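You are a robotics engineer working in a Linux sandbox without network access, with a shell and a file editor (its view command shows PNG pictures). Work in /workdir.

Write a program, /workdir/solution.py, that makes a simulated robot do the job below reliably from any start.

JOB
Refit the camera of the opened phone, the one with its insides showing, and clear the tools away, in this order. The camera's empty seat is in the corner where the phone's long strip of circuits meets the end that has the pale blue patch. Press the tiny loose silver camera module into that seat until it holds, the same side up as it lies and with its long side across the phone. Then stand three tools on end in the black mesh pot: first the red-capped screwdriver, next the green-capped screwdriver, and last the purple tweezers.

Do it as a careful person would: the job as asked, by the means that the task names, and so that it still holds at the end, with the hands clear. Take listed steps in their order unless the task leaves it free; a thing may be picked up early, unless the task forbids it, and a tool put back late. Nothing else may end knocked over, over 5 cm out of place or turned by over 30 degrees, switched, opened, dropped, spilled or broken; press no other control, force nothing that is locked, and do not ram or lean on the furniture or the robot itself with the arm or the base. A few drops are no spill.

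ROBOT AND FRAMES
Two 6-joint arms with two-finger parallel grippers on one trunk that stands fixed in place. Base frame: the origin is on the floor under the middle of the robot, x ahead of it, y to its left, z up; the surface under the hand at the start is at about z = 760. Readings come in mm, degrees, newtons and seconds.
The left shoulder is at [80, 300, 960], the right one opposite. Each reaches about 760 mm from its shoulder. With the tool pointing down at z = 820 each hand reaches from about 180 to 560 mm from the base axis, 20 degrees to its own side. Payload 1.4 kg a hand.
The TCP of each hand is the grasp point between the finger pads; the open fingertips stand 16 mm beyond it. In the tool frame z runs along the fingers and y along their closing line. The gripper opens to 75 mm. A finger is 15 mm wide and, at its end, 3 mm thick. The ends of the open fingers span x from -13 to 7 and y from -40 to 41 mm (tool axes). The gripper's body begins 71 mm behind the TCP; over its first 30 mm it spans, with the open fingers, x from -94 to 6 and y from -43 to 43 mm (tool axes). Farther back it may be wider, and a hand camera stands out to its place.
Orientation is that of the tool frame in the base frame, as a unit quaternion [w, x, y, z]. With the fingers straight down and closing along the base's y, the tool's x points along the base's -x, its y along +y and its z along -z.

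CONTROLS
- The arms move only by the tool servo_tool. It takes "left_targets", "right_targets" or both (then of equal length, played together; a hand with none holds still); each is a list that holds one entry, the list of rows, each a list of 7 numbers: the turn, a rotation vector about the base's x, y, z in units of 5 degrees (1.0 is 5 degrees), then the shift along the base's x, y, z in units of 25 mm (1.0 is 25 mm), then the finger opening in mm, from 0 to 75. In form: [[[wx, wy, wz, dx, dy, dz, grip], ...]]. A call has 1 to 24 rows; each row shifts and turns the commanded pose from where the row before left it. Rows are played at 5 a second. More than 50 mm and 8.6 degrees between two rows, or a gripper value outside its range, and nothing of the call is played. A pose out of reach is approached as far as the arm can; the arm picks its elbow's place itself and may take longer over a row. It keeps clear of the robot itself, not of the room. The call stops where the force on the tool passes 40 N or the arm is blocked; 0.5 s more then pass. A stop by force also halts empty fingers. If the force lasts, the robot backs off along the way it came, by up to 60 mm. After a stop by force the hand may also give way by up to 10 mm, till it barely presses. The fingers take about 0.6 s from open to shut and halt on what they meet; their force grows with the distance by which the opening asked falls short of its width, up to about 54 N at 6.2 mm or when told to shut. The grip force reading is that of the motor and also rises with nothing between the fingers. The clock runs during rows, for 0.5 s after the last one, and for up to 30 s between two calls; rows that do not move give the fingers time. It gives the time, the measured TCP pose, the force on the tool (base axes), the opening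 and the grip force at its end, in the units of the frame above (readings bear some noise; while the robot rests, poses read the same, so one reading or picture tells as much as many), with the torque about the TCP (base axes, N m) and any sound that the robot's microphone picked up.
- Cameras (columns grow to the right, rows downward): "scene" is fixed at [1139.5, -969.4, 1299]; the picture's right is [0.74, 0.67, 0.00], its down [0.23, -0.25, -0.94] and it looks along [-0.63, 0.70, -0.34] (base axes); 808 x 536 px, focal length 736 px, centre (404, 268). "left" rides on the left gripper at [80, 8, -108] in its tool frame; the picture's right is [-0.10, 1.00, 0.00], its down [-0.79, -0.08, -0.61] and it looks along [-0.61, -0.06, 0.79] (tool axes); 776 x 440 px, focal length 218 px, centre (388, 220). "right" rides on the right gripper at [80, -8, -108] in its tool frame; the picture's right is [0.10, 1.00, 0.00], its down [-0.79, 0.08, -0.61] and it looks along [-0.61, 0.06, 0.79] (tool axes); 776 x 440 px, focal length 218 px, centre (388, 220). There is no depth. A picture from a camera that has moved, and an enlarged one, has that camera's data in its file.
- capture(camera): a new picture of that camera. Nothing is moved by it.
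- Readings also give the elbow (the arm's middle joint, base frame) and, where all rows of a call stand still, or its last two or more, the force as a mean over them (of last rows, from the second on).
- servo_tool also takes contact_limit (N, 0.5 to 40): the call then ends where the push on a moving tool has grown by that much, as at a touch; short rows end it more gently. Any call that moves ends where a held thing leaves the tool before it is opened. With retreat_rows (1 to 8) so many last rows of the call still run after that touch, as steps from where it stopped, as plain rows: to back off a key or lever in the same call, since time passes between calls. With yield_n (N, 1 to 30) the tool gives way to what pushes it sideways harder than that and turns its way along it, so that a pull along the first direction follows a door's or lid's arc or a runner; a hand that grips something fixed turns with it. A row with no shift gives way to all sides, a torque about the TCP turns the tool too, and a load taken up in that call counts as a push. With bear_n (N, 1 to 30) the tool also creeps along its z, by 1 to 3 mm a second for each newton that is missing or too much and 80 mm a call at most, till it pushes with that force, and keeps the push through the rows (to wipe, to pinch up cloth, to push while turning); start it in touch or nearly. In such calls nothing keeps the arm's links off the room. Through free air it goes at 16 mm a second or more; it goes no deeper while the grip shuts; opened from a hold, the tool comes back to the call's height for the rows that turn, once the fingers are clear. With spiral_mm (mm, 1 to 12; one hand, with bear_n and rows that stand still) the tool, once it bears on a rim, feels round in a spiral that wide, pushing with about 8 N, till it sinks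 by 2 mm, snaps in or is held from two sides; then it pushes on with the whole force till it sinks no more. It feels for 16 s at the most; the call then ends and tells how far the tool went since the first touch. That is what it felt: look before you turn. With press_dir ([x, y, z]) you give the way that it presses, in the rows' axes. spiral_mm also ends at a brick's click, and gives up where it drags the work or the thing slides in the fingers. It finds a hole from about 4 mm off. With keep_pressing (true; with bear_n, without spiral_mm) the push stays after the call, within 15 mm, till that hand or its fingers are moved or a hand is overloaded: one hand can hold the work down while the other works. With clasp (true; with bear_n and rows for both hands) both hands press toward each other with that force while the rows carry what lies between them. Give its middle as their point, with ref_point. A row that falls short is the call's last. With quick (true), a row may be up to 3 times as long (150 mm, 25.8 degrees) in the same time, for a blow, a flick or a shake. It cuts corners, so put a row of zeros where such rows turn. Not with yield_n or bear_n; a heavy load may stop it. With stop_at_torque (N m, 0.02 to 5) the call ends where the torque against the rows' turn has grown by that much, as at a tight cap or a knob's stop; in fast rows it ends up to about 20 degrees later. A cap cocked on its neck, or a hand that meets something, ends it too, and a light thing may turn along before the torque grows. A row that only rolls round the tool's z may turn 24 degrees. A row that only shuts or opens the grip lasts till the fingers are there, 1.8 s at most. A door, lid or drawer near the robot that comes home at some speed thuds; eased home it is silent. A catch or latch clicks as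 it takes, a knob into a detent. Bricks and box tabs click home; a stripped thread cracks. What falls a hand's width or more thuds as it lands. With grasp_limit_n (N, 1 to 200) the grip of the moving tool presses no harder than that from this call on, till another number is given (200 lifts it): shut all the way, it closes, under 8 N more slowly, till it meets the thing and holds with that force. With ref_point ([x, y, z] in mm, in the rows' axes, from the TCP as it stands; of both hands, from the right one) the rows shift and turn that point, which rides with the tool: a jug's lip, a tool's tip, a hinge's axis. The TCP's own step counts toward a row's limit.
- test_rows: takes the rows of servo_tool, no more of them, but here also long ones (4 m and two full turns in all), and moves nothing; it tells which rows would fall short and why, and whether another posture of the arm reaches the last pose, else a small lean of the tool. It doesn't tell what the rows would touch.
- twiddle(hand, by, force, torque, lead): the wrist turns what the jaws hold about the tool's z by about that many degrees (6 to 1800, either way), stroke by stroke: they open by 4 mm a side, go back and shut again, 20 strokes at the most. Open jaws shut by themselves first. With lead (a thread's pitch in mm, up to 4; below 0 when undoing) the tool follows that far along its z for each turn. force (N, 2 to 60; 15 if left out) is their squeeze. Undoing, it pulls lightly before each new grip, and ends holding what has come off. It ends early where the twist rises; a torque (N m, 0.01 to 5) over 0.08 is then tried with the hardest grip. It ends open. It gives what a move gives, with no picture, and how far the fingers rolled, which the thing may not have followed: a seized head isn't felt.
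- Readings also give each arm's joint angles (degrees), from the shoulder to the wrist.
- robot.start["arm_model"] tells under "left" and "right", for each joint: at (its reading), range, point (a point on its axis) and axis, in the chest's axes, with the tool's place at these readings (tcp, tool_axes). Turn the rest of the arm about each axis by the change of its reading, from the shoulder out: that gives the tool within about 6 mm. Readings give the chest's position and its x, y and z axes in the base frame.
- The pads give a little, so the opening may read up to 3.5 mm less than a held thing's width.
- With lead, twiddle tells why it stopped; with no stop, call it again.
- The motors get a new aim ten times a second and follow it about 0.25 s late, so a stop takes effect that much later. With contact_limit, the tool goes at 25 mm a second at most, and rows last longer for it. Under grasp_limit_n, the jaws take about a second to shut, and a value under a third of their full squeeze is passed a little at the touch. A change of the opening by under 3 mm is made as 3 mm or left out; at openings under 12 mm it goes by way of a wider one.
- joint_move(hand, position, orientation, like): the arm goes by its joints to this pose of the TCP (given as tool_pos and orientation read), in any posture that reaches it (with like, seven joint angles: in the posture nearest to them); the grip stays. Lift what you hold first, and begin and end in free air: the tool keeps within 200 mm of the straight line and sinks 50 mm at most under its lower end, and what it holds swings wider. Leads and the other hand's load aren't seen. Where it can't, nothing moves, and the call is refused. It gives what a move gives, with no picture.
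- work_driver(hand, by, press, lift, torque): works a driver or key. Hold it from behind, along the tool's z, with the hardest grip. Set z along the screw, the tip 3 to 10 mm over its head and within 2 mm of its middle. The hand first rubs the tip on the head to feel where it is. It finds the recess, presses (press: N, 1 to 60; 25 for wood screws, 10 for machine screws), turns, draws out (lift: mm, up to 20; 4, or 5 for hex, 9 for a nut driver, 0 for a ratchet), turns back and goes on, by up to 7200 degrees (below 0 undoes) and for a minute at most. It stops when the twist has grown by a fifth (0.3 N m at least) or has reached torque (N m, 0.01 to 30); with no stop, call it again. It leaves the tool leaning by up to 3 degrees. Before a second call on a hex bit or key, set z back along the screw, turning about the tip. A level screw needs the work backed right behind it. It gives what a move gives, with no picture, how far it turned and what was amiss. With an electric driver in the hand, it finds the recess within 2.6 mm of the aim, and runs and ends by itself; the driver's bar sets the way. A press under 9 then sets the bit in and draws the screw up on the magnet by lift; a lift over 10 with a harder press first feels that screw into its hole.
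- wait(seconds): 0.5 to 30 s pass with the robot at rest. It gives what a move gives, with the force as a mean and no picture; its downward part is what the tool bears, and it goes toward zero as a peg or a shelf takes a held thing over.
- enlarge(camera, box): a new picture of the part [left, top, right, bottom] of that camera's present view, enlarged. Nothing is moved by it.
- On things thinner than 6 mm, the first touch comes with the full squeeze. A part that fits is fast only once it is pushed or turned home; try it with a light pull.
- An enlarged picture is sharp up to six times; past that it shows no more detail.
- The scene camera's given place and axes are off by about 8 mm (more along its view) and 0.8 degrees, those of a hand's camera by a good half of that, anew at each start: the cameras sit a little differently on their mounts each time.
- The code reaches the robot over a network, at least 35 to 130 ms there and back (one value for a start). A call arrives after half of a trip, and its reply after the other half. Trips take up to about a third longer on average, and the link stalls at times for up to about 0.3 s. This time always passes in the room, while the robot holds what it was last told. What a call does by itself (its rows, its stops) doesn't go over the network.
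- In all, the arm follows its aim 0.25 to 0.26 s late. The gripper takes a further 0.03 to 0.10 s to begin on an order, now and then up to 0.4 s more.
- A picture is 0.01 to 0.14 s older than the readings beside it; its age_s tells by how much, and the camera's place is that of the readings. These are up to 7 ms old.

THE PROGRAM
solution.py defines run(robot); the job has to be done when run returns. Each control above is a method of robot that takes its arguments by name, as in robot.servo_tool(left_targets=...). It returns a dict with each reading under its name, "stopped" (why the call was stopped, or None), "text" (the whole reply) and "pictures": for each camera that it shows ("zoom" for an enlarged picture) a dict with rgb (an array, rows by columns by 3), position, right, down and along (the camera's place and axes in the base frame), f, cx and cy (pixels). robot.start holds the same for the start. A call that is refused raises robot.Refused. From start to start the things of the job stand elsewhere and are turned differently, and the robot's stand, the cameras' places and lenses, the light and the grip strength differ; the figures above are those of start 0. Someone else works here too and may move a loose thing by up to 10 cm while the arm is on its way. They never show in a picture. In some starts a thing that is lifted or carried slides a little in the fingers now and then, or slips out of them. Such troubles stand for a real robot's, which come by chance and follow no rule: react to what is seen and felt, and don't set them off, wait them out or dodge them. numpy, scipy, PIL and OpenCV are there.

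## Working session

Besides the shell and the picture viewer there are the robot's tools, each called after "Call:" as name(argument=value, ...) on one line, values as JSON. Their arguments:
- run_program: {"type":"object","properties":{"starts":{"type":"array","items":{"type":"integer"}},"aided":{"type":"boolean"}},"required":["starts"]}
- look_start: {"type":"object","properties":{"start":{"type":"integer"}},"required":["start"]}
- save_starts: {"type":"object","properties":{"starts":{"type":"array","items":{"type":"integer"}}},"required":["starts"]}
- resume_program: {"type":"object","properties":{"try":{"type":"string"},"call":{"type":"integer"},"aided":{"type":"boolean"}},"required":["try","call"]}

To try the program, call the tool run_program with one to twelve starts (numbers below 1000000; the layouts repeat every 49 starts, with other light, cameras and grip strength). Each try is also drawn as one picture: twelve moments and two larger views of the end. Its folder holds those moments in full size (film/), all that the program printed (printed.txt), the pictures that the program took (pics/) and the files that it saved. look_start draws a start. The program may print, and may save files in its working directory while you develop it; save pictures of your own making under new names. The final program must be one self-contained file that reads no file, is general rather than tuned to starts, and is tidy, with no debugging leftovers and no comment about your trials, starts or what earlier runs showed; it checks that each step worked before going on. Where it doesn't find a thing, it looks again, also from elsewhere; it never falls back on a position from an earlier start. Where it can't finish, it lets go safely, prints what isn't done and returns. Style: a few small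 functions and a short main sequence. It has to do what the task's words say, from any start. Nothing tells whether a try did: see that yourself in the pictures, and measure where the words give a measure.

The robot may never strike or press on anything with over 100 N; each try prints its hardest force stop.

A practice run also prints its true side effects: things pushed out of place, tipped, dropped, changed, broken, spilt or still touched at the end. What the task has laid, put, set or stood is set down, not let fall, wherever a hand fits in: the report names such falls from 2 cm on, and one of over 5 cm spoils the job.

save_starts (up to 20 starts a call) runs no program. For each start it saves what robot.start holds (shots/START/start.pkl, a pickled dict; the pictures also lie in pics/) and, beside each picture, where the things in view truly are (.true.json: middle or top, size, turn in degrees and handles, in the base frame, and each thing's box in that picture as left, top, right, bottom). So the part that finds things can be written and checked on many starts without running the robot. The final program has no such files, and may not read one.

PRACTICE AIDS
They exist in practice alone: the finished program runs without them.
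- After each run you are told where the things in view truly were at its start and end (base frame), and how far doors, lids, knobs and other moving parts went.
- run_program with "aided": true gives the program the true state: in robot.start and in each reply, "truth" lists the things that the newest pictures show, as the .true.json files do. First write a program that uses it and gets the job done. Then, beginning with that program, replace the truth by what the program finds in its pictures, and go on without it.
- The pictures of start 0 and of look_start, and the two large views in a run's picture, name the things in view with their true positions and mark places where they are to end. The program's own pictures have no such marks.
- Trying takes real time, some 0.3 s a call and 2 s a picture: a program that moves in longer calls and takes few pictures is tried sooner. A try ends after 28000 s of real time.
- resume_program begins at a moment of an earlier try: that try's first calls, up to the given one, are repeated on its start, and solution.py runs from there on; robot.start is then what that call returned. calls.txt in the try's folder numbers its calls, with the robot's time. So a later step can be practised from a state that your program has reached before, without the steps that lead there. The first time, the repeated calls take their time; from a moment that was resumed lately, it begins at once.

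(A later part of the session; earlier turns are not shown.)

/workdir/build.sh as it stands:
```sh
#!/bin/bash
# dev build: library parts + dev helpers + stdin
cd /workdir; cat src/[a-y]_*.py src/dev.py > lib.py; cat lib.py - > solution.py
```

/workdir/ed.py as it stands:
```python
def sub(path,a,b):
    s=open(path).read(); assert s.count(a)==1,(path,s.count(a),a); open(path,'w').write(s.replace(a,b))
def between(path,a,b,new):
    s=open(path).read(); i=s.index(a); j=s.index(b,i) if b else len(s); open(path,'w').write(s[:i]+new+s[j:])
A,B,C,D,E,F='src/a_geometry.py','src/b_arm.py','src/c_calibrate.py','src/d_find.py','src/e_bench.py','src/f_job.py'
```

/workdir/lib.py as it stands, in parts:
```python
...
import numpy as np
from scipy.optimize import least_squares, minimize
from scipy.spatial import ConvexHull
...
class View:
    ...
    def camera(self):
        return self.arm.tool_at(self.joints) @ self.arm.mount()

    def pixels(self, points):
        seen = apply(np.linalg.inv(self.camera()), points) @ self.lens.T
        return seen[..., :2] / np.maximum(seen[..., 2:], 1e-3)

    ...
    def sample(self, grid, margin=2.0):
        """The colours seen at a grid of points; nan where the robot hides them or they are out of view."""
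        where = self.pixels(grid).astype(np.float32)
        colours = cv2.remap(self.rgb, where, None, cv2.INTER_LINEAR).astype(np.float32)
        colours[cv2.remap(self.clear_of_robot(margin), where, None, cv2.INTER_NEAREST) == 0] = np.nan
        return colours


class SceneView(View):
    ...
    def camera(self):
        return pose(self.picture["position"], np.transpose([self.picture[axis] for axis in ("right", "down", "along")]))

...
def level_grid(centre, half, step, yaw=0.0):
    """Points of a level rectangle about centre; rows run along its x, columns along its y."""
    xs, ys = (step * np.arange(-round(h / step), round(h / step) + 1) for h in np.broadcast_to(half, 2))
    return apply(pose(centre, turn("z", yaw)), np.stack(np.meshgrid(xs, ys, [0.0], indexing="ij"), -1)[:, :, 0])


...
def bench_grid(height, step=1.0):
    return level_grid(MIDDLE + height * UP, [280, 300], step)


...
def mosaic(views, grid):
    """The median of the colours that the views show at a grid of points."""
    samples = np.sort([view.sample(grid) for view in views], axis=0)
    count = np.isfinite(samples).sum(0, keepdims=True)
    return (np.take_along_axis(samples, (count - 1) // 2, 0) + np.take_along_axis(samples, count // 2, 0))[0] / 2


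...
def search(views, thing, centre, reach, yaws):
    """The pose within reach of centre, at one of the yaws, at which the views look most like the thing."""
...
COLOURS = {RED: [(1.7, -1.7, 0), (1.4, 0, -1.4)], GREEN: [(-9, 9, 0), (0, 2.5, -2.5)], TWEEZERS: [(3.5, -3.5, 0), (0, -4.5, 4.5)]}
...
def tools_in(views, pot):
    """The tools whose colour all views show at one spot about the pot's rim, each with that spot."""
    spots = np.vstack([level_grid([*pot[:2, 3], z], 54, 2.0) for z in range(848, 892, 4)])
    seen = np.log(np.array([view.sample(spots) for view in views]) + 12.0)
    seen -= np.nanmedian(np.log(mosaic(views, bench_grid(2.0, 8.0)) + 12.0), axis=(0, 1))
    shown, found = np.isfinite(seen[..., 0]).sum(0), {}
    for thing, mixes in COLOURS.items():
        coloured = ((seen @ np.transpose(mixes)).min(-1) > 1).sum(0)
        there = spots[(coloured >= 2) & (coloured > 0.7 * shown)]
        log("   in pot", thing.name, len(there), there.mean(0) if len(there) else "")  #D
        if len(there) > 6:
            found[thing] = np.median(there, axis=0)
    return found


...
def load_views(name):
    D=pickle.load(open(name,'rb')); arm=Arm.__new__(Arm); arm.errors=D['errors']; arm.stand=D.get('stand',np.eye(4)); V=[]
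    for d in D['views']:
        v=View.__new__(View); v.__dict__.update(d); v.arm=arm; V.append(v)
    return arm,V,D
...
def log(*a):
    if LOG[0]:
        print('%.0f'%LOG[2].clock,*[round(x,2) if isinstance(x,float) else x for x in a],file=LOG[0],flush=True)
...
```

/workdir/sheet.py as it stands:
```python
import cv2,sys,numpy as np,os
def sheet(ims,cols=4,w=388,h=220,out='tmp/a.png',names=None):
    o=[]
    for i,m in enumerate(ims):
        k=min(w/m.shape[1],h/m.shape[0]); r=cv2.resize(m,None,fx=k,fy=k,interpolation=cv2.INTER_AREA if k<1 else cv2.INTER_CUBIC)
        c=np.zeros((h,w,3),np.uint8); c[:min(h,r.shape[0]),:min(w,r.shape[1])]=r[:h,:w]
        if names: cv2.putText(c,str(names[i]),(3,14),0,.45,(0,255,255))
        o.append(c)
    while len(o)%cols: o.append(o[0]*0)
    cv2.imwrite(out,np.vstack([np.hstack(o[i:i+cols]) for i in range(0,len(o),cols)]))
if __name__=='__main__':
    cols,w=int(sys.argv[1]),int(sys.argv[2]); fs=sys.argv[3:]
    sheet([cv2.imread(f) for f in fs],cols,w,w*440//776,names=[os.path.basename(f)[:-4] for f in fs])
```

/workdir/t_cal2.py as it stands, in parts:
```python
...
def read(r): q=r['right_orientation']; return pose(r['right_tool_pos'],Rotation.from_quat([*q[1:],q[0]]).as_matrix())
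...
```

```bash
cd /workdir && python stats.py 024; cat lg.sh; ./lg.sh 024_start210 | cut -c1-220
```

```text
207@119 stopped in row 24 (right hand): the held thing left the tool;
210@107 stopped in row 1 (right hand): the force on the tool passed
211@121 stopped in row 8 (right hand): the held thing left the tool;
213@118 stopped in row 7 (right hand): the held thing left the tool;
-bared       n 19 med 0.00 best 0.00 worst 0.00(207@109) 0.00(207@156) 0.00(207@170)
-drop miss   n  5 med 0.42 best 0.16 worst 0.57(213@184) 0.42(207@249) 0.42(210@176)
-in seat x   n  5 med 0.26 best 0.12 worst 0.89(210@181) 0.27(207@253) 0.26(213@189)
-in seat y   n  5 med 0.39 best 0.04 worst 0.86(211@191) 0.71(213@189) 0.39(208@141)
-off camer   n 30 med 0.88 best 0.12 worst 2.14(211@202) 1.89(210@103) 1.85(210@148)
-off seat    n  5 med 1.19 best 0.81 worst 1.80(208@130) 1.79(207@239) 1.19(213@174)
-shut xy     n  9 med 2.33 best 0.23 worst 3.84(211@167) 3.68(213@112) 3.18(207@109)
-shut z      n  9 med 0.00 best -0.43 worst 0.48(208@110) 0.36(210@160) 0.22(207@227)
-snap        n  5 med 10.00 best 3.00 worst 10.00(208@160) 10.00(210@200) 10.00(211@210)
-touch xy    n 15 med 1.09 best 0.45 worst 2.49(208@107) 2.26(207@167) 2.03(207@106)
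conf camer   n 30 med 0.98 best 0.99 worst 0.71(208@130) 0.80(208@141) 0.88(211@178)
conf seat    n  5 med 0.94 best 0.97 worst 0.84(208@130) 0.92(211@178) 0.94(213@174)
find modul   n 10 med 0.80 best 0.86 worst 0.58(207@139) 0.69(210@87) 0.72(210@131)
find phone   n 10 med 0.72 best 0.77 worst 0.65(210@87) 0.68(210@131) 0.70(207@139)
find pot     n 10 med 0.91 best 0.92 worst 0.88(207@206) 0.88(211@144) 0.88(211@88)
touch z      n 15 med -0.88 best 1.29 worst -3.29(208@107) -2.97(208@157) -1.83(207@269)
#!/bin/bash
# lg.sh RUN [from to] : compact log
grep -v -e "still moving" -e " plan " -e "in pot.* 0 $" -e "settle" -e "dump.*\(check\|gate\|held\|above\)" runs/$1*/log.txt | sed -e 's/np.float64//g; s/  */ /g; s/stopped in row \([0-9]*\) (right hand): the force on the tool changed[^[]*/CONTACT r\1 /; s/\[.stopped[^]]*\]//; s/-capped screwdriver//; s/; the commanded pose is now the measured one//' | awk -v a=${2:-0} -v b=${3:-99999} '$1>=a && $1<=b' | cut -c1-200
66 dump 1 survey
87 dump 2 over
87 find pot [ 621.52 -185.3 766. ] yaw 2.3 0.91
87 dump 3 scene
87 foot seen 1.0
87 find phone [ 375.39 -147.31 763. ] yaw 83.3 0.65
87 find module [ 534.54 -174.17 763. ] yaw 7.6 0.69
87 module in seat [-180.2 -59.52 0. ] yaw -165.7
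87 grip [-0. 0.81 14.1 ] yaw -90.0 (0, -10, 16, 28) goal [ 348.59 -212.11 772. ] yaw -6.7 True
100 dump 4 scene
100 pot bared 0
103 confirm camera module [1.73 0.75 0. ] yaw -0.2 0.97
103 dump 5 confirm
107 TROUBLE stopped in row 1 (right hand): the force on the tool passed its limit at 40 N (the readings are from after the stop) ['stops so far: 1, the hardest at 40 N'] [ 533.56 -169.72 776.94] yaw -
131 dump 6 over
131 find pot [ 621.7 -184.91 766. ] yaw -0.1 0.91
131 dump 7 scene
131 foot seen 1.0
131 find phone [ 375.05 -147.5 763. ] yaw 83.4 0.68
131 find module [ 534.71 -174.25 763. ] yaw 11.2 0.72
131 module in seat [-180.68 -59.31 0. ] yaw -162.2
131 grip [-0. 1.71 14.4 ] yaw -90.0 (0, -20, 16, 28) goal [ 348.4 -212.36 772. ] yaw -6.6 True
143 dump 8 scene
143 pot bared 0
148 confirm camera module [1.34 1.27 0. ] yaw -3.7 0.91
148 dump 9 confirm
151 step [0.57 0.04 9.89] [-6.3, -1.9, -1.3]
152 step [-0.76 -1.02 5.42] [4.7, 2.9, -0.8]
153 step [-0.78 -1.03 5.33] [-3.2, -1.4, 0.7]
154 step [ 4.31 1.55 11.08] [-6.3, -3.0, 1.0]
155 step [-2.66 -1.99 1.36] [-9.6, -5.2, 0.4]
156 bear 3 tip [ 536.32 -177.24 761.79] w 28.0 [-4.2, -2.2, 4.1] ['stops so far: 1, the hardest at 40 N']
156 touch [ 0.06 -0.7 -0.6 ]
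160 shut [-0.22 0.05 0.36] 16.0
160 dump 10 scene
160 pot bared 0
160 carry 775.0 [ 350.06 -198.1 792.77] yaw -96.6 via [ 482.74 -164.76] [ 419.87 -178.11]
171 confirm seat [ 0.78 -0.22 0. ] yaw 0.5 0.96
171 dump 11 confirm
171 confirm camera module [-0.47 0.69 0. ] yaw -0.0 0.94
171 dump 12 confirm
176 drop miss [ 0.36 0.21 -0.72] dir [-0.1 -0.93]
181 confirm camera module [-0.89 0.16 0. ] yaw 0.1 0.92
181 dump 13 confirm
181 module in seat [-0.89 0.16 3. ] yaw 0.1
181 press [ 348.29 -212.42 780. ] yaw 174.0 0
192 confirm camera module [ 1.13 -0.18 0. ] yaw -0.2 0.96
192 dump 14 confirm
193 step [-1.03 -0.44 10.57] [0.1, 0.3, 1.7]
194 step [-3.34 -1.13 5.84] [-3.4, -0.8, 0.5]
195 step [ 0.03 -0.33 4.05] [-4.3, -0.2, 0.6]
196 step [ 0.84 -0.13 2.2 ] [-6.2, -1.7, 2.3]
198 bear 3 tip [ 350.56 -212.78 763.12] w 0.0 [-3.5, -1.3, 5.7] ['stops so far: 1, the hardest at 40 N']
198 touch [ 1.47 0.02 -0.88]
200 bear 10 tip [ 350.97 -212.66 761.53] w 0.0 [-3.1, -1.1, 11.1] ['heard: snap', 'stops so far: 1, the hardest at 40 N']
203 bear 18 tip [ 351.09 -212.29 760.52] w 0.0 [-1.8, -0.8, 18.6] ['stops so far: 1, the hardest at 40 N']
206 bear 1 tip [ 350.61 -212.4 761.91] w 0.0 [1.2, 0.7, 6.5] ['stops so far: 1, the hardest at 40 N']
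209 confirm camera module [0.44 0.01 0. ] yaw -0.2 0.96
209 dump 15 confirm
```

```bash
cd /workdir && ./lg.sh 024_start207 | cut -c1-200; echo ======; ./lg.sh 024_start211 | cut -c1-200; echo =====; ./lg.sh 024_start213 | cut -c1-200
```

```text
66 dump 1 survey
86 dump 2 over
86 find pot [ 548.34 -241.74 766. ] yaw -0.8 0.9
86 dump 3 scene
86 foot seen 1.0
86 find phone [ 393.07 -156.25 763. ] yaw 0.2 0.72
86 find module [ 445.31 -221.45 763. ] yaw 8.4 0.81
86 module in seat [ -84.42 -119.48 0. ] yaw -81.8
86 grip [-0. 0.81 14.1 ] yaw -90.0 (0, -10, 16, 28) goal [ 325.49 -137.52 772. ] yaw -89.8 True
96 dump 4 scene
96 pot bared 0
100 confirm camera module [-0.18 -0.03 0. ] yaw -0.7 0.98
100 dump 5 confirm
102 step [-0.76 0.24 8.44] [-0.6, -0.2, 0.6]
103 step [-0.72 -0.01 6.04] [0.8, 2.2, 1.3]
104 step [-2.72 -1.01 1.43] [-2.9, -1.0, 2.0]
106 bear 3 tip [ 443.38 -224.49 760.05] w 27.9 [-4.7, 0.7, 4.7] []
106 touch [-1.82 -0.9 -1.32]
109 shut [ 3.17 0.3 -0.06] 16.0
109 dump 6 scene
109 pot bared 0
109 carry 775.0 [ 338.81 -137.46 792.15] yaw -179.8 via [ 377.46 -224.48] [ 361.39 -186.52]
119 TROUBLE stopped in row 24 (right hand): the held thing left the tool [] [ 360.95 -172.56 798.1 ] yaw -176.9 0.4
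139 dump 7 over
139 find pot [ 549.82 -241.63 766. ] yaw 1.4 0.9
139 dump 8 scene
139 foot seen 1.0
139 find phone [ 393.57 -158.51 763. ] yaw 0.2 0.7
139 find module [ 358.18 -180.44 763. ] yaw 99.8 0.58
147 dump 9 seek
147 seek module [ 357.1 -180.77 765. ] yaw 100.6 0.97
147 module in seat [-41.05 -31.11 1.5 ] yaw 10.4
147 grip [ 0. -0. 13.] yaw -0.0 (0, 0, 10, 18) goal [ 370. -255. 763.] yaw 100.6 False
156 dump 10 scene
156 pot bared 0
160 confirm camera module [ 0.12 -0.23 0. ] yaw -0.2 0.98
160 dump 11 confirm
163 step [-1.6 0.56 8.09] [-3.4, -0.5, 0.7]
164 step [-0.25 0.88 6.4 ] [-1.6, 0.8, 1.6]
164 step [-0.16 0.69 3.21] [-3.6, -0.3, 1.0]
165 step [0.38 0.93 1.54] [-0.7, -0.1, 1.5]
167 bear 3 tip [ 359.17 -179.32 759.68] w 18.2 [-2.1, -1.0, 5.8] []
167 touch [ 1.87 1.27 -1.82]
170 shut [ 1.74 0.31 -0.21] 10.0
170 dump 12 scene
170 pot bared 0
170 carry 775.0 [ 370. -255. 774.18] yaw 100.6 via [ 370.94 -251.32] [ 367.77 -253.62]
177 step [-1.16 0.93 7.18] [-2.7, 1.1, 2.8]
178 step [-2.82 0.77 3.13] [-4.9, 1.5, 1.1]
179 step [ 0.33 -0.51 1.15] [-1.1, 1.8, 0.7]
180 bear 3 tip [ 370.35 -255.85 759.03] w 10.0 [-2.7, 0.8, 6.8] []
180 touch [ 0.67 -0.86 0.85]
206 dump 13 over
206 find pot [ 548.12 -241.75 766. ] yaw 1.8 0.88
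206 dump 14 scene
206 foot seen 1.0
206 find phone [ 393.16 -156.99 763. ] yaw -0.0 0.73
206 find module [ 368.7 -256.35 763. ] yaw 101.3 0.74
206 module in seat [-118.37 -43.08 0. ] yaw 11.3
206 grip [-0. 0. 13.] yaw 180.0 (0, 0, 10, 22) goal [ 325.67 -137.96 772. ] yaw 90.0 True
215 dump 15 scene
215 pot bared 0
218 confirm camera module [ 0.11 -0.05 0. ] yaw -0.4 0.99
218 dump 16 confirm
220 step [0.19 0.63 7.75] [1.1, 2.4, 0.5]
221 step [-2.74 -1.48 4.7 ] [-4.1, 0.4, 0.5]
222 step [-0.8 -0.95 2.18] [-3.0, -0.9, 2.5]
224 bear 3 tip [ 369.2 -256.87 758.98] w 22.9 [-2.0, 0.4, 5.8] []
224 touch [ 0.67 -0.57 -1.02]
227 shut [2.27 0.51 0.22] 10.0
227 dump 17 scene
227 pot bared 0
227 carry 775.0 [ 325.68 -125.96 791. ] yaw -90.0 via [ 295.28 -228.18] [ 287.9 -166.91]
239 confirm seat [-0.37 1.75 0. ] yaw -0.3 0.97
239 dump 18 confirm
239 confirm camera module [ 0.36 0.07 -0. ] yaw 0.1 0.98
239 dump 19 confirm
249 drop miss [-0.33 0.26 -0.3 ] dir [-0.01 -1. ]
253 confirm camera module [ 0.27 -0.04 0. ] yaw -0.1 0.99
253 dump 20 confirm
253 module in seat [ 0.27 -0.04 3. ] yaw -0.1
253 press [ 323.97 -138.05 780. ] yaw -90.4 0
260 confirm camera module [ 0.15 -0.09 0. ] yaw -0.0 0.99
260 dump 21 confirm
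264 step [-0.07 -1.46 7.03] [-2.7, -1.6, 0.6]
265 step [2.35 0.28 7.85] [-2.5, -1.4, 0.7]
265 step [ 1.91 -0.09 6.42] [0.2, 0.2, -0.6]
266 step [-0.15 -1.46 3.54] [-2.8, -2.5, 1.5]
267 step [-0.96 -0.94 0.83] [-1.5, -2.6, 1.1]
269 bear 3 tip [ 323.52 -138.58 762.18] w 0.0 [-3.4, -2.7, 5.8] ['heard: snap']
269 touch [-0.22 -0.44 -1.83]
271 bear 10 tip [ 323.7 -139.04 761.6 ] w 0.0 [-3.4, -1.9, 13.2] []
274 bear 18 tip [ 324.38 -139.57 760.95] w 0.0 [-2.6, -1.7, 18.9] []
277 bear 1 tip [ 324.27 -139.51 761.72] w 0.0 [0.3, 1.2, 5.1] []
280 confirm camera module [-0.93 -0.65 0. ] yaw -0.2 0.99
280 dump 22 confirm
======
66 dump 1 survey
88 dump 2 over
88 find pot [ 591.29 -196.01 766. ] yaw -0.4 0.88
88 dump 3 scene
88 foot seen 1.0
88 find phone [ 364.52 -187.13 763. ] yaw -179.2 0.7
88 find module [ 481.37 -170.89 763. ] yaw 8.8 0.84
88 module in seat [-33.52 49.58 0. ] yaw 98.0
88 grip [-0. -0. 13.] yaw -90.0 (0, 0, 16, 28) goal [ 432.29 -205.14 772. ] yaw -89.2 True
98 dump 4 scene
98 pot bared 0
102 confirm camera module [-0.61 0.67 0. ] yaw -0.5 0.99
102 dump 5 confirm
106 step [-0.94 0.26 6.68] [-1.5, -0.5, 0.2]
107 step [-0.31 0.37 6.76] [-2.4, -0.9, 1.0]
108 step [ 1.15 -0.83 4.75] [-8.5, -3.3, 0.8]
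109 step [ 0.81 -1.01 2.29] [-3.6, -1.3, 1.9]
110 bear 3 tip [ 481.7 -171.25 760.93] w 27.8 [-3.0, -0.3, 5.0] []
110 touch [ 1.23 -0.84 0.93]
114 shut [ 2.72 0.95 -0.43] 16.0
114 dump 6 scene
114 pot bared 0
114 carry 775.0 [ 444.29 -204.96 791.93] yaw -179.2 via [ 462.74 -223.41] [ 447.77 -215.26]
121 TROUBLE stopped in row 8 (right hand): the held thing left the tool [] [ 465.7 -216.03 794.25] yaw -81.8 0.0
144 dump 7 over
144 find pot [ 591.65 -195.93 766. ] yaw -35.7 0.88
144 dump 8 scene
144 foot seen 1.0
144 find phone [ 364.5 -186.97 763. ] yaw -179.1 0.71
144 find module [ 475.08 -202.96 763. ] yaw 8.4 0.8
144 module in seat [-1.23 42.81 0. ] yaw 97.5
144 grip [-0. -0. 13.] yaw -90.0 (0, 0, 16, 28) goal [ 432.3 -204.88 772. ] yaw -89.1 True
154 dump 9 scene
154 pot bared 0
158 confirm camera module [-0.25 0.6 0. ] yaw 0.9 0.99
158 dump 10 confirm
161 step [-0.54 -1.12 6.52] [-5.6, -1.3, 1.1]
162 step [ 0.16 -0.89 5.23] [-4.7, -2.3, 1.3]
162 step [ 0.29 -0.86 2.36] [-7.3, -1.4, 1.2]
164 bear 3 tip [ 475.03 -203.28 760.54] w 27.8 [-8.0, -2.3, 5.4] []
164 touch [ 0.47 -0.8 0.54]
167 shut [3.63 1.24 0.14] 16.0
167 dump 11 scene
167 pot bared 0
167 carry 775.0 [ 444.3 -204.69 791.54] yaw -179.1 via [ 470.51 -209.06] [ 451.46 -206.43]
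178 confirm seat [0.46 0.95 0. ] yaw -0.4 0.92
178 dump 12 confirm
178 confirm camera module [ 0.19 0.1 -0. ] yaw -0.1 0.88
178 dump 13 confirm
186 drop miss [-0.12 -0.11 -0.12] dir [-1. -0.01]
191 confirm camera module [-0.19 0.86 0. ] yaw 0.4 0.98
191 dump 14 confirm
191 module in seat [-0.19 0.86 3. ] yaw 0.4
191 press [ 434.12 -205.12 780. ] yaw -89.1 0
202 confirm camera module [-0.86 -1.96 0. ] yaw 0.4 0.98
202 dump 15 confirm
204 step [-0.89 0.34 7.77] [3.6, 1.6, 0.8]
205 step [-1.5 -0.34 4.7 ] [-5.3, -0.6, 1.6]
206 step [-1.39 -1.05 2.2 ] [-7.3, -1.0, 1.0]
208 bear 3 tip [ 431.27 -205.39 765.29] w 0.0 [-5.2, -1.0, 4.7] []
208 touch [-0.69 -1.03 1.29]
210 bear 10 tip [ 431.4 -205.35 763.28] w 0.0 [-6.3, -0.1, 11.5] ['heard: snap']
213 bear 18 tip [ 432.16 -207.4 761.87] w 0.0 [-6.1, 1.1, 19.6] []
216 bear 1 tip [ 432.09 -207.42 763.67] w 0.0 [-1.2, 1.6, 5.8] []
219 confirm camera module [ 0.68 -1.3 0. ] yaw -1.5 0.98
219 dump 16 confirm
=====
66 dump 1 survey
88 dump 2 over
88 find pot [ 587.91 -197.61 766. ] yaw 4.0 0.91
88 dump 3 scene
88 foot seen 1.0
88 find phone [ 423.44 -192.56 763. ] yaw -82.8 0.73
88 find module [ 498.57 -221.16 763. ] yaw 8.0 0.86
88 module in seat [ 51.97 -105.25 0. ] yaw 0.8
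88 grip [-0. -0. 13.] yaw -90.0 (0, 0, 16, 28) goal [ 433.87 -123.22 772. ] yaw -172.8 True
99 dump 4 scene
99 pot bared 0
103 confirm camera module [1.07 0.31 0. ] yaw -0.1 0.99
103 dump 5 confirm
105 step [-0.85 0.32 7.53] [-3.2, -0.3, 1.6]
106 step [-1.31 -0.89 4.23] [-9.2, -1.2, 1.6]
107 step [-0.65 -0.93 0.36] [-5.4, -1.0, 0.8]
109 bear 3 tip [ 499.06 -221.63 759.26] w 27.9 [-4.5, -0.8, 4.3] []
109 touch [-0.35 -0.86 -0.74]
112 shut [3.61 0.73 0. ] 16.1
112 dump 6 scene
112 pot bared 0
112 carry 788.0 [ 435.37 -135.13 791. ] yaw 97.2 via [ 478.56 -140.09] [ 467.93 -127.44]
118 TROUBLE stopped in row 7 (right hand): the held thing left the tool [] [ 480.7 -139.92 815.13] yaw -82.0 0.0
141 dump 7 over
141 find pot [ 587.75 -197.03 766. ] yaw 0.3 0.92
141 dump 8 scene
141 foot seen 1.0
141 find phone [ 422.85 -192.73 763. ] yaw -83.3 0.72
141 find module [ 487. -171.13 763. ] yaw 8.0 0.84
141 module in seat [ 47.23 -53.52 0. ] yaw 1.3
141 grip [-0. 0.81 14.1 ] yaw -90.0 (0, -10, 16, 28) goal [ 433.86 -123.47 772. ] yaw 6.7 True
153 dump 9 scene
153 pot bared 0
157 confirm camera module [0.98 0.04 0. ] yaw -0.5 0.99
157 dump 10 confirm
159 step [-0.29 -1.41 6.75] [2.0, 1.7, 0.0]
160 step [ 0.18 -1.23 5.5 ] [-2.9, -1.7, 1.3]
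161 step [-0.77 -1.9 0.45] [-5.1, -1.8, 0.0]
162 bear 3 tip [ 487.81 -174.81 760.21] w 27.9 [-3.3, -1.5, 5.5] []
162 touch [-0.26 -1.81 -1.15]
165 shut [ 1.57 -0.42 -0.35] 16.1
165 dump 11 scene
165 pot bared 0
165 carry 788.0 [ 432.31 -110.24 792.15] yaw -83.3 via [ 477.23 -118.87] [ 451.3 -116.49]
174 confirm seat [0.19 1.17 0. ] yaw -0.2 0.94
174 dump 12 confirm
174 confirm camera module [-0.02 1.63 -0. ] yaw -0.1 0.99
174 dump 13 confirm
184 drop miss [ 0.2 -0.53 -1.41] dir [ 0.11 -0.98]
189 confirm camera module [-0.26 0.71 0. ] yaw 0.4 0.98
189 dump 14 confirm
189 module in seat [-0.26 0.71 3. ] yaw 0.4
189 press [ 433.58 -121.61 780. ] yaw -173.1 0
201 confirm camera module [ 0.83 -0.07 0. ] yaw -0.0 0.99
201 dump 15 confirm
203 step [-0.25 -0.08 6.87] [2.9, 0.6, 1.1]
204 step [0.39 0.19 5.82] [5.1, 1.0, 0.7]
204 step [-1.53 -0.23 1.87] [-3.2, -1.8, 0.6]
206 bear 3 tip [ 433.24 -121.63 763.68] w 0.2 [-0.7, -0.7, 3.8] []
206 touch [-1.07 -0.06 -0.32]
209 bear 10 tip [ 433.37 -121.6 762.18] w 0.2 [-2.2, -1.5, 10.8] ['heard: snap']
212 bear 18 tip [ 433.1 -121.02 761.39] w 0.2 [-5.9, -3.6, 17.6] []
214 bear 1 tip [ 433.06 -121.1 762.06] w 0.2 [-1.4, 0.0, 6.4] []
218 confirm camera module [ 0.59 -0.22 0. ] yaw 0.0 0.99
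218 dump 16 confirm
```

```bash
cd /workdir && awk '$1>=98 && $1<=110' runs/024_start210*/log.txt | cut -c1-400; ls runs/024_start210*; grep -n "" runs/024_start210*/calls.txt | sed -n 55,80p | cut -c1-250
```

```text
100 dump 4 scene
100 pot bared 0
103 confirm camera module [1.73 0.75 0.  ] yaw -0.2 0.97
103 dump 5 confirm
103    settle 1.5 0 [  2.06  -7.15 -20.81] False
105    settle 1.5 1 [-2.33 -7.28 -2.44] False
107 TROUBLE stopped in row 1 (right hand): the force on the tool passed its limit at 40 N (the readings are from after the stop); the commanded pose is now the measured one ['stops so far: 1, the hardest at 40 N'] [ 533.56 -169.72  776.94] yaw -81.9 28.0
calls.txt
film
film.png
log.txt
pics
printed.txt
solution.py
v001_survey.pkl
v002_over.pkl
v003_scene.pkl
v004_scene.pkl
v005_confirm.pkl
v006_over.pkl
v007_scene.pkl
v008_scene.pkl
v009_confirm.pkl
v010_scene.pkl
v011_confirm.pkl
v012_confirm.pkl
v013_confirm.pkl
v014_confirm.pkl
v015_confirm.pkl
55:55 87.1 s wait
56:56 87.2 s capture
57:57 91.5 s servo_tool
58:58 97.0 s servo_tool
59:59 100.0 s servo_tool
60:60 100.1 s capture
61:61 102.3 s servo_tool
62:62 103.4 s wait
63:63 103.5 s enlarge
64:64 104.7 s servo_tool
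65:65 105.7 s servo_tool
66:66 107.3 s wait
67:67 109.0 s servo_tool
68:68 114.4 s servo_tool
69:69 115.2 s servo_tool
70:70 116.3 s wait
71:71 116.4 s capture
72:72 116.6 s capture
73:73 119.0 s servo_tool
74:74 120.1 s wait
75:75 120.2 s capture
76:76 122.4 s servo_tool
77:77 123.5 s wait
78:78 123.7 s capture
79:79 125.9 s servo_tool
80:80 127.0 s wait
```

```bash
cd /workdir
grep -h -e "green" -e TROUBLE runs/022_start202*/log.txt | cut -c1-150; cat mos.py show.py crop.py
```

```text
88    in pot green-capped screwdriver 0 
191    in pot green-capped screwdriver 0 
259    in pot green-capped screwdriver 0 
278    in pot green-capped screwdriver 0 
278 find green-capped screwdriver [ 490.14 -334.98  767.  ] yaw -173.2 0.56
278 TROUBLE the green-capped screwdriver is not to be seen [] [ 330.76 -375.5   938.21] yaw -173.4 20.6
300    in pot green-capped screwdriver 0 
300 find green-capped screwdriver [ 491.11 -332.38  767.  ] yaw -174.7 0.67
300 plan green-capped screwdriver ends [(16, 0), (20, 10)] direct 16.44 first [0, 2, 5, 8, 9, 21, 9, 10, 11, 10, 12, 25, 30, 29, 31, 33, 35, 47]
313 confirm green-capped screwdriver [ 0.39 -3.43  0.  ] yaw 0.1 0.66
376    in pot green-capped screwdriver 6 [ 667.48 -230.87  862.67]
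376 find green-capped screwdriver [636.27 -40.48 767.  ] yaw 169.0 0.51
376 TROUBLE the green-capped screwdriver is not to be seen [] [ 532.14 -171.7   945.19] yaw -153.9 21.0
399    in pot green-capped screwdriver 3 [ 682.52 -223.3   853.33]
399 find green-capped screwdriver [ 615.68 -502.08  767.  ] yaw 173.7 0.48
399 TROUBLE the green-capped screwdriver is not to be seen [] [ 550.76 -190.76  946.76] yaw -151.7 21.0
421    in pot green-capped screwdriver 3 [ 673.05 -229.7   858.67]
421 find green-capped screwdriver [ 658.61 -420.88  767.  ] yaw 42.6 0.49
421 TROUBLE the green-capped screwdriver is not to be seen [] [ 544.78 -186.31  946.09] yaw -171.7 21.0
439    in pot green-capped screwdriver 3 [ 679.58 -226.86  856.  ]
439 find green-capped screwdriver [ 630.2  -500.63  767.  ] yaw 148.6 0.5
439 TROUBLE the green-capped screwdriver is not to be seen [] [ 369.64 -349.3   934.81] yaw 169.8 21.0
459    in pot green-capped screwdriver 24 [ 673.65 -230.41  858.67]
478    in pot green-capped screwdriver 22 [ 665.05 -231.76  864.55]
548    in pot green-capped screwdriver 220 [ 625.86 -175.83  857.07]
622    in pot green-capped screwdriver 149 [ 628.08 -175.38  856.3 ]
# python mos.py RUN n1,n2,.. [x0 x1 y0 y1 scale cols] : top-down mosaics of overview dumps -> tmp/a.png
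import sys,glob
from lib import *
from sheet import sheet
a=sys.argv; x0,x1,y0,y1,sc,cols=map(float,a[3:9]) if len(a)>3 else (280,720,-470,-30,1,3)
ims=[];names=[]
for r in a[1].split(','):
  run=glob.glob('runs/%s'%r)[0]
  fs=sorted(glob.glob(run+'/v*_over.pkl'))
  for i in a[2].split(','):
    f=fs[int(i)]; arm,V,D=load_views(f)
    m=mosaic(V,level_grid([(x0+x1)/2,(y0+y1)/2,764],[(x1-x0)/2,(y1-y0)/2],1/sc))
    ims.append(np.nan_to_num(m).astype(np.uint8)[::-1,::-1,::-1].copy()); names.append(r.split('start')[1]+' '+f[-13:-9])
sheet(ims,int(cols),ims[0].shape[1],ims[0].shape[0],names=names)
import sys,glob,pickle,os,cv2
from sheet import sheet
# python show.py COLS W RUN:n1,n2.k,tag ...   (dump numbers, optional .index)
cols,w=int(sys.argv[1]),int(sys.argv[2]); ims=[];names=[]
for arg in sys.argv[3:]:
  r,_,ns=arg.partition(':'); run=glob.glob('runs/%s*'%r)[0]
  for a in ns.split(','):
    n,_,k=a.partition('.')
    fs=glob.glob('%s/v%03d_*.pkl'%(run,int(n))) if n.isdigit() else sorted(glob.glob('%s/v*_%s.pkl'%(run,n)))
    for f in fs:
        V=pickle.load(open(f,'rb'))['views']
        for i,v in enumerate(V):
            if k=='' or int(k)==i: ims.append(v['rgb'][...,::-1].copy()); names.append(run.split('start')[-1]+' '+os.path.basename(f)[:-4])
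sheet(ims,cols,w,w*440//776,names=names)
# python crop.py RUN tag x,y,z half n cols : crops of the dumps about a point -> tmp/a.png
import sys,glob
from lib import *
from sheet import sheet
a=sys.argv; ims=[];names=[]; half,n,cols=float(a[1]),int(a[2]),int(a[3])
for spec in a[4:]:
  run,tag,p=spec.split(':'); p=np.array(eval(p),float)
  k=0
  for f in sorted(glob.glob('runs/%s/v*%s*.pkl'%(run,tag))):
    v=load_views(f)[1][0]; c=v.pixels(p); r=half*v.lens[0,0]/np.linalg.norm(v.camera()[:3,3]-p)
    if (c<0).any() or c[0]>776 or c[1]>440: continue
    ims.append(cv2.warpAffine(v.rgb[...,::-1].copy(),np.array([[130/r,0,130-c[0]*130/r],[0,130/r,130-c[1]*130/r]]),(260,260),flags=cv2.INTER_CUBIC)); names.append(run[-3:]+' '+f.split('/')[-1][:4]); k+=1
    if k==n: break
sheet(ims,cols,260,260,names=names)
```

```bash
cd /workdir && for n in red green purple; do echo $n; grep -h " find $n" runs/0{19,22}_*/log.txt | awk '{print $NF}' | sort -n | tr '\n' ' '; echo; done; ls runs | tail -30
```

```text
red
0.77 0.78 0.78 0.79 0.79 0.8 0.8 0.81 0.82 0.82 0.82 0.83 0.84 0.84 0.84 0.84 0.88 
green
0.48 0.49 0.5 0.51 0.56 0.65 0.67 0.68 0.68 0.7 0.7 0.71 0.71 0.72 0.72 0.72 0.73 0.76 0.77 0.85 
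purple
0.68 0.7 0.7 0.7 0.71 0.72 0.73 0.75 0.75 0.76 0.76 0.76 0.78 0.79 0.79 0.8 0.81 0.81 0.81 0.84 0.85 0.85 0.85 0.85 0.86 0.86 0.86 0.87 0.88 0.88 0.89 0.89 0.9 0.91 
019_start117
019_start120
019_start130
019_start142
019_start52
020_start13
020_start130
021_start13
021_start52
022_start201
022_start202
022_start203
022_start204
022_start205
022_start206
022_start207
022_start208
022_start210
022_start211
022_start212
022_start213
023_start204
023_start205
023_start206
023_start213
024_start207
024_start208
024_start210
024_start211
024_start213
```

```bash
cd /workdir && ls runs/022_start202*/ | grep over | tr '\n' ' '; python - <<'E'
import glob
from lib import *
from sheet import sheet
fs=sorted(glob.glob('runs/022_start202*/v*_over.pkl'))
ims=[];names=[]
for i,p in ((3,[490,-334,767]),(5,[667,-230,862]),(6,[667,-230,862])):
    arm,V,D=load_views(fs[i])
    for v in V:
        p=np.array(p,float); c=v.pixels(p); r=75*v.lens[0,0]/np.linalg.norm(v.camera()[:3,3]-p)
        ims.append(cv2.warpAffine(v.rgb[...,::-1].copy(),np.array([[130/r,0,130-c[0]*130/r],[0,130/r,130-c[1]*130/r]]),(260,260),flags=cv2.INTER_CUBIC)); names.append(str(i))
sheet(ims,5,260,260,names=names)
E
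```

```text
v002_over.pkl v012_over.pkl v021_over.pkl v023_over.pkl v025_over.pkl v034_over.pkl v036_over.pkl v038_over.pkl v040_over.pkl v042_over.pkl v044_over.pkl v049_over.pkl v058_over.pkl 
```

View /workdir/tmp/a.png

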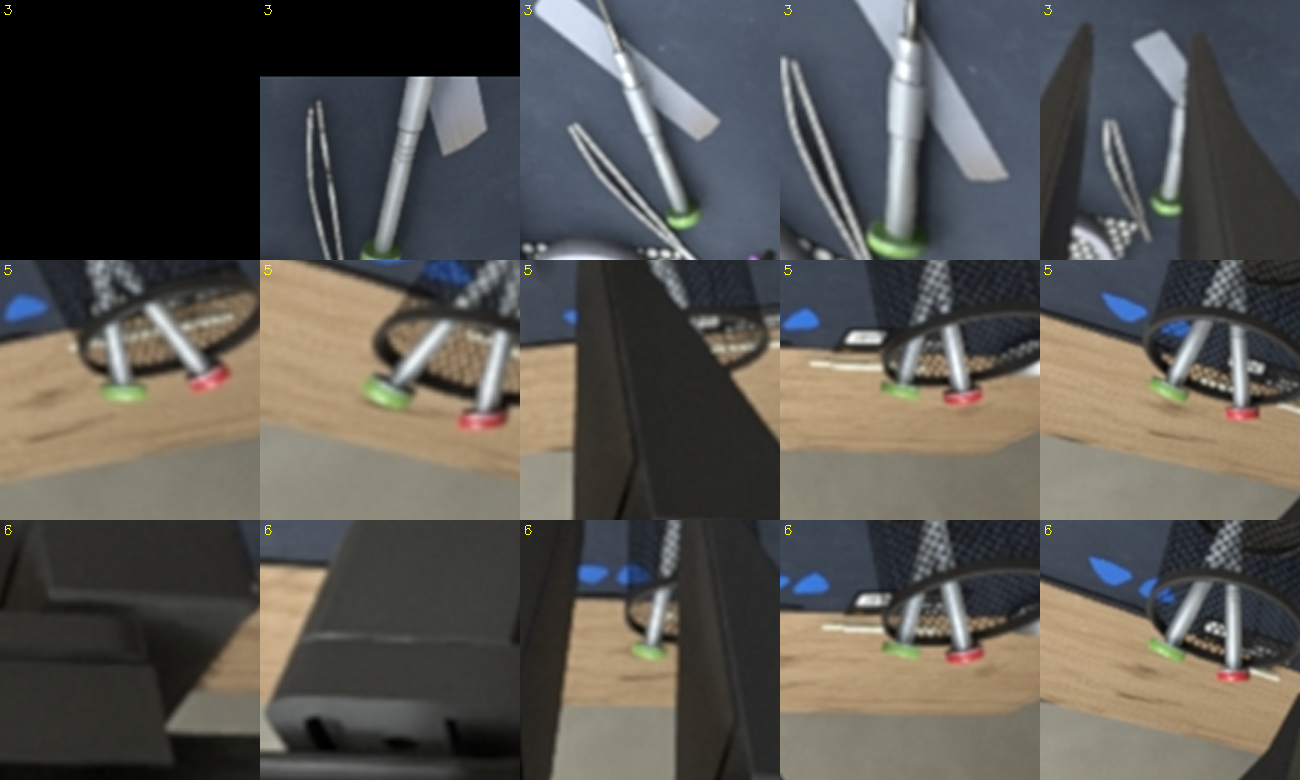

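```bash
cd /workdir && ./build.sh </dev/null && cat > t_inpot.py <<'E'
import glob,re,sys
from lib import *
from scipy.ndimage import maximum_filter
from multiprocessing import Pool
def counts(f,pot):
    arm,views,D=load_views(f)
    spots = np.array([level_grid([*pot[:2], z], 54, 2.0) for z in range(848, 892, 2)])
    sh=spots.shape[:3]
    seen = np.log(np.array([view.sample(spots.reshape(-1,sh[2],3)).reshape(*sh,3) for view in views]) + 12.0)
    seen -= np.nanmedian(np.log(mosaic(views, bench_grid(2.0, 8.0)) + 12.0), axis=(0, 1))
    shown = np.isfinite(seen[..., 0]).sum(0); out=[]
    for thing, mixes in COLOURS.items():
        m=(seen @ np.transpose(mixes)).min(-1) > 1
        r=[]
        for mm in (m,maximum_filter(m,(1,3,3,3))):
            c=mm.sum(0); r.append(int(((c>=2)&(c>0.7*shown)).sum()))
        out.append(r)
    return out
def job(run):
    L=open(run+'/log.txt').read().split('\n'); res=[]
    for i,l in enumerate(L):
        m=re.search(r'dump (\d+) over',l)
        if m and 'find pot' in L[i+1]:
            pot=[float(x) for x in re.search(r'\[(.*?)\]',L[i+1]).group(1).split()]
            res.append(counts(run+'/v%03d_over.pkl'%int(m.group(1)),pot))
    return run,res
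if __name__=='__main__':
  for run,res in Pool(2).imap(job,sorted(glob.glob(sys.argv[1]))):
    print(run[5:])
    for k,n in enumerate('RGP'): print('  ',n,' '.join('%d/%d'%tuple(r[k]) if r[k][1] else '.' for r in res))
E
python t_inpot.py 'runs/022_*' 2>&1 | grep -v Warn
```

```text
022_start201
   R . . . 351/1257 423/1392 451/1658 594/1803 540/1543 691/1990 585/1650
   G . . . . . 147/995 106/906 118/867 97/580 359/1328
   P . . . . . . . . . 1753/4233
022_start202
   R . . 144/948 56/564 95/849 95/937 124/891 . 109/1051 89/906 121/902 178/1017 69/559
   G . . . . . 11/552 4/82 7/239 8/274 47/541 44/619 427/1610 292/1068
   P . . . . . . . . . . . . 1592/3497
022_start203
   R . . 544/1715 609/1975 698/2098 247/1188 521/1702
   G . . . . 146/925 199/902 247/1231
   P . . . . . . 1154/3240
022_start204
   R . . 206/1556 84/1182 57/1054 178/1455 280/1503 220/1306
   G . . . . 84/779 107/721 97/912 6/380
   P . . . . . . . 1076/2688
022_start205
   R . . 447/1609 209/974 535/1816 416/1536 333/1393 578/1698
   G . . . . 106/950 71/779 59/836 246/1153
   P . . . . . . . 3869/7191
022_start206
   R . . . 478/1393 412/1445 412/1373 594/1793 350/1455
   G . . . . . 280/1442 299/1352 247/1045
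   P . . . . . . . 2282/4676
022_start207
   R . . . . . . . . . . . . . .
   G . . . . . . . . . . . . . .
   P . . . . . . . . . . . . . .
022_start208
   R . . . . . . . . . . . . . .
   G . . . . . . . . . . . . . .
   P . . . . . . . . . . . . . .
022_start210
   R . . . . . . . . . . . . .
   G . . . . . . . . . . . . .
   P . . . . . . . . . . . . .
022_start211
   R . . . 184/746 511/1489 926/2077 347/1353 607/1686 478/1574 406/1376 499/1532 374/1189 696/1891
   G . . . . . . 107/998 48/822 47/730 210/1143 46/785 48/722 142/1141
   P . . . . . . . . . . . . 2122/4776
022_start212
   R . . 644/1935 423/1662 355/1402 526/1749 441/1626 326/1342
   G . . . . 200/1392 77/812 48/1016 142/1128
   P . . . . . . . 1859/4078
022_start213
   R . . . 463/1361 621/1682 704/1900 533/1662 491/1521 599/1720 389/1186
   G . . . . . 196/1114 144/796 110/726 189/1080 182/926
   P . . . . . . . . . 640/1679
```

```bash
cd /workdir && python - <<'E'
from ed import *
sub(E,'''    spots = np.vstack([level_grid([*pot[:2, 3], z], 54, 2.0) for z in range(848, 892, 4)])
    seen = np.log(np.array([view.sample(spots) for view in views]) + 12.0)
''','''    spots = np.array([level_grid([*pot[:2, 3], z], 54, 2.0) for z in range(848, 892, 2)])
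    seen = np.log(np.array([[view.sample(layer) for layer in spots] for view in views]) + 12.0)
''')
sub(E,"coloured = ((seen @ np.transpose(mixes)).min(-1) > 1).sum(0)","coloured = maximum_filter((seen @ np.transpose(mixes)).min(-1) > 1, (1, 3, 3, 3)).sum(0)")
sub(E,"if len(there) > 6:","if len(there) > 50:")
sub(A,"from scipy.optimize import","from scipy.ndimage import maximum_filter\nfrom scipy.optimize import")
E
./build.sh </dev/null && python -c "import solution" && cp -r src tmp/src_v5
```

```text
(no output)
```

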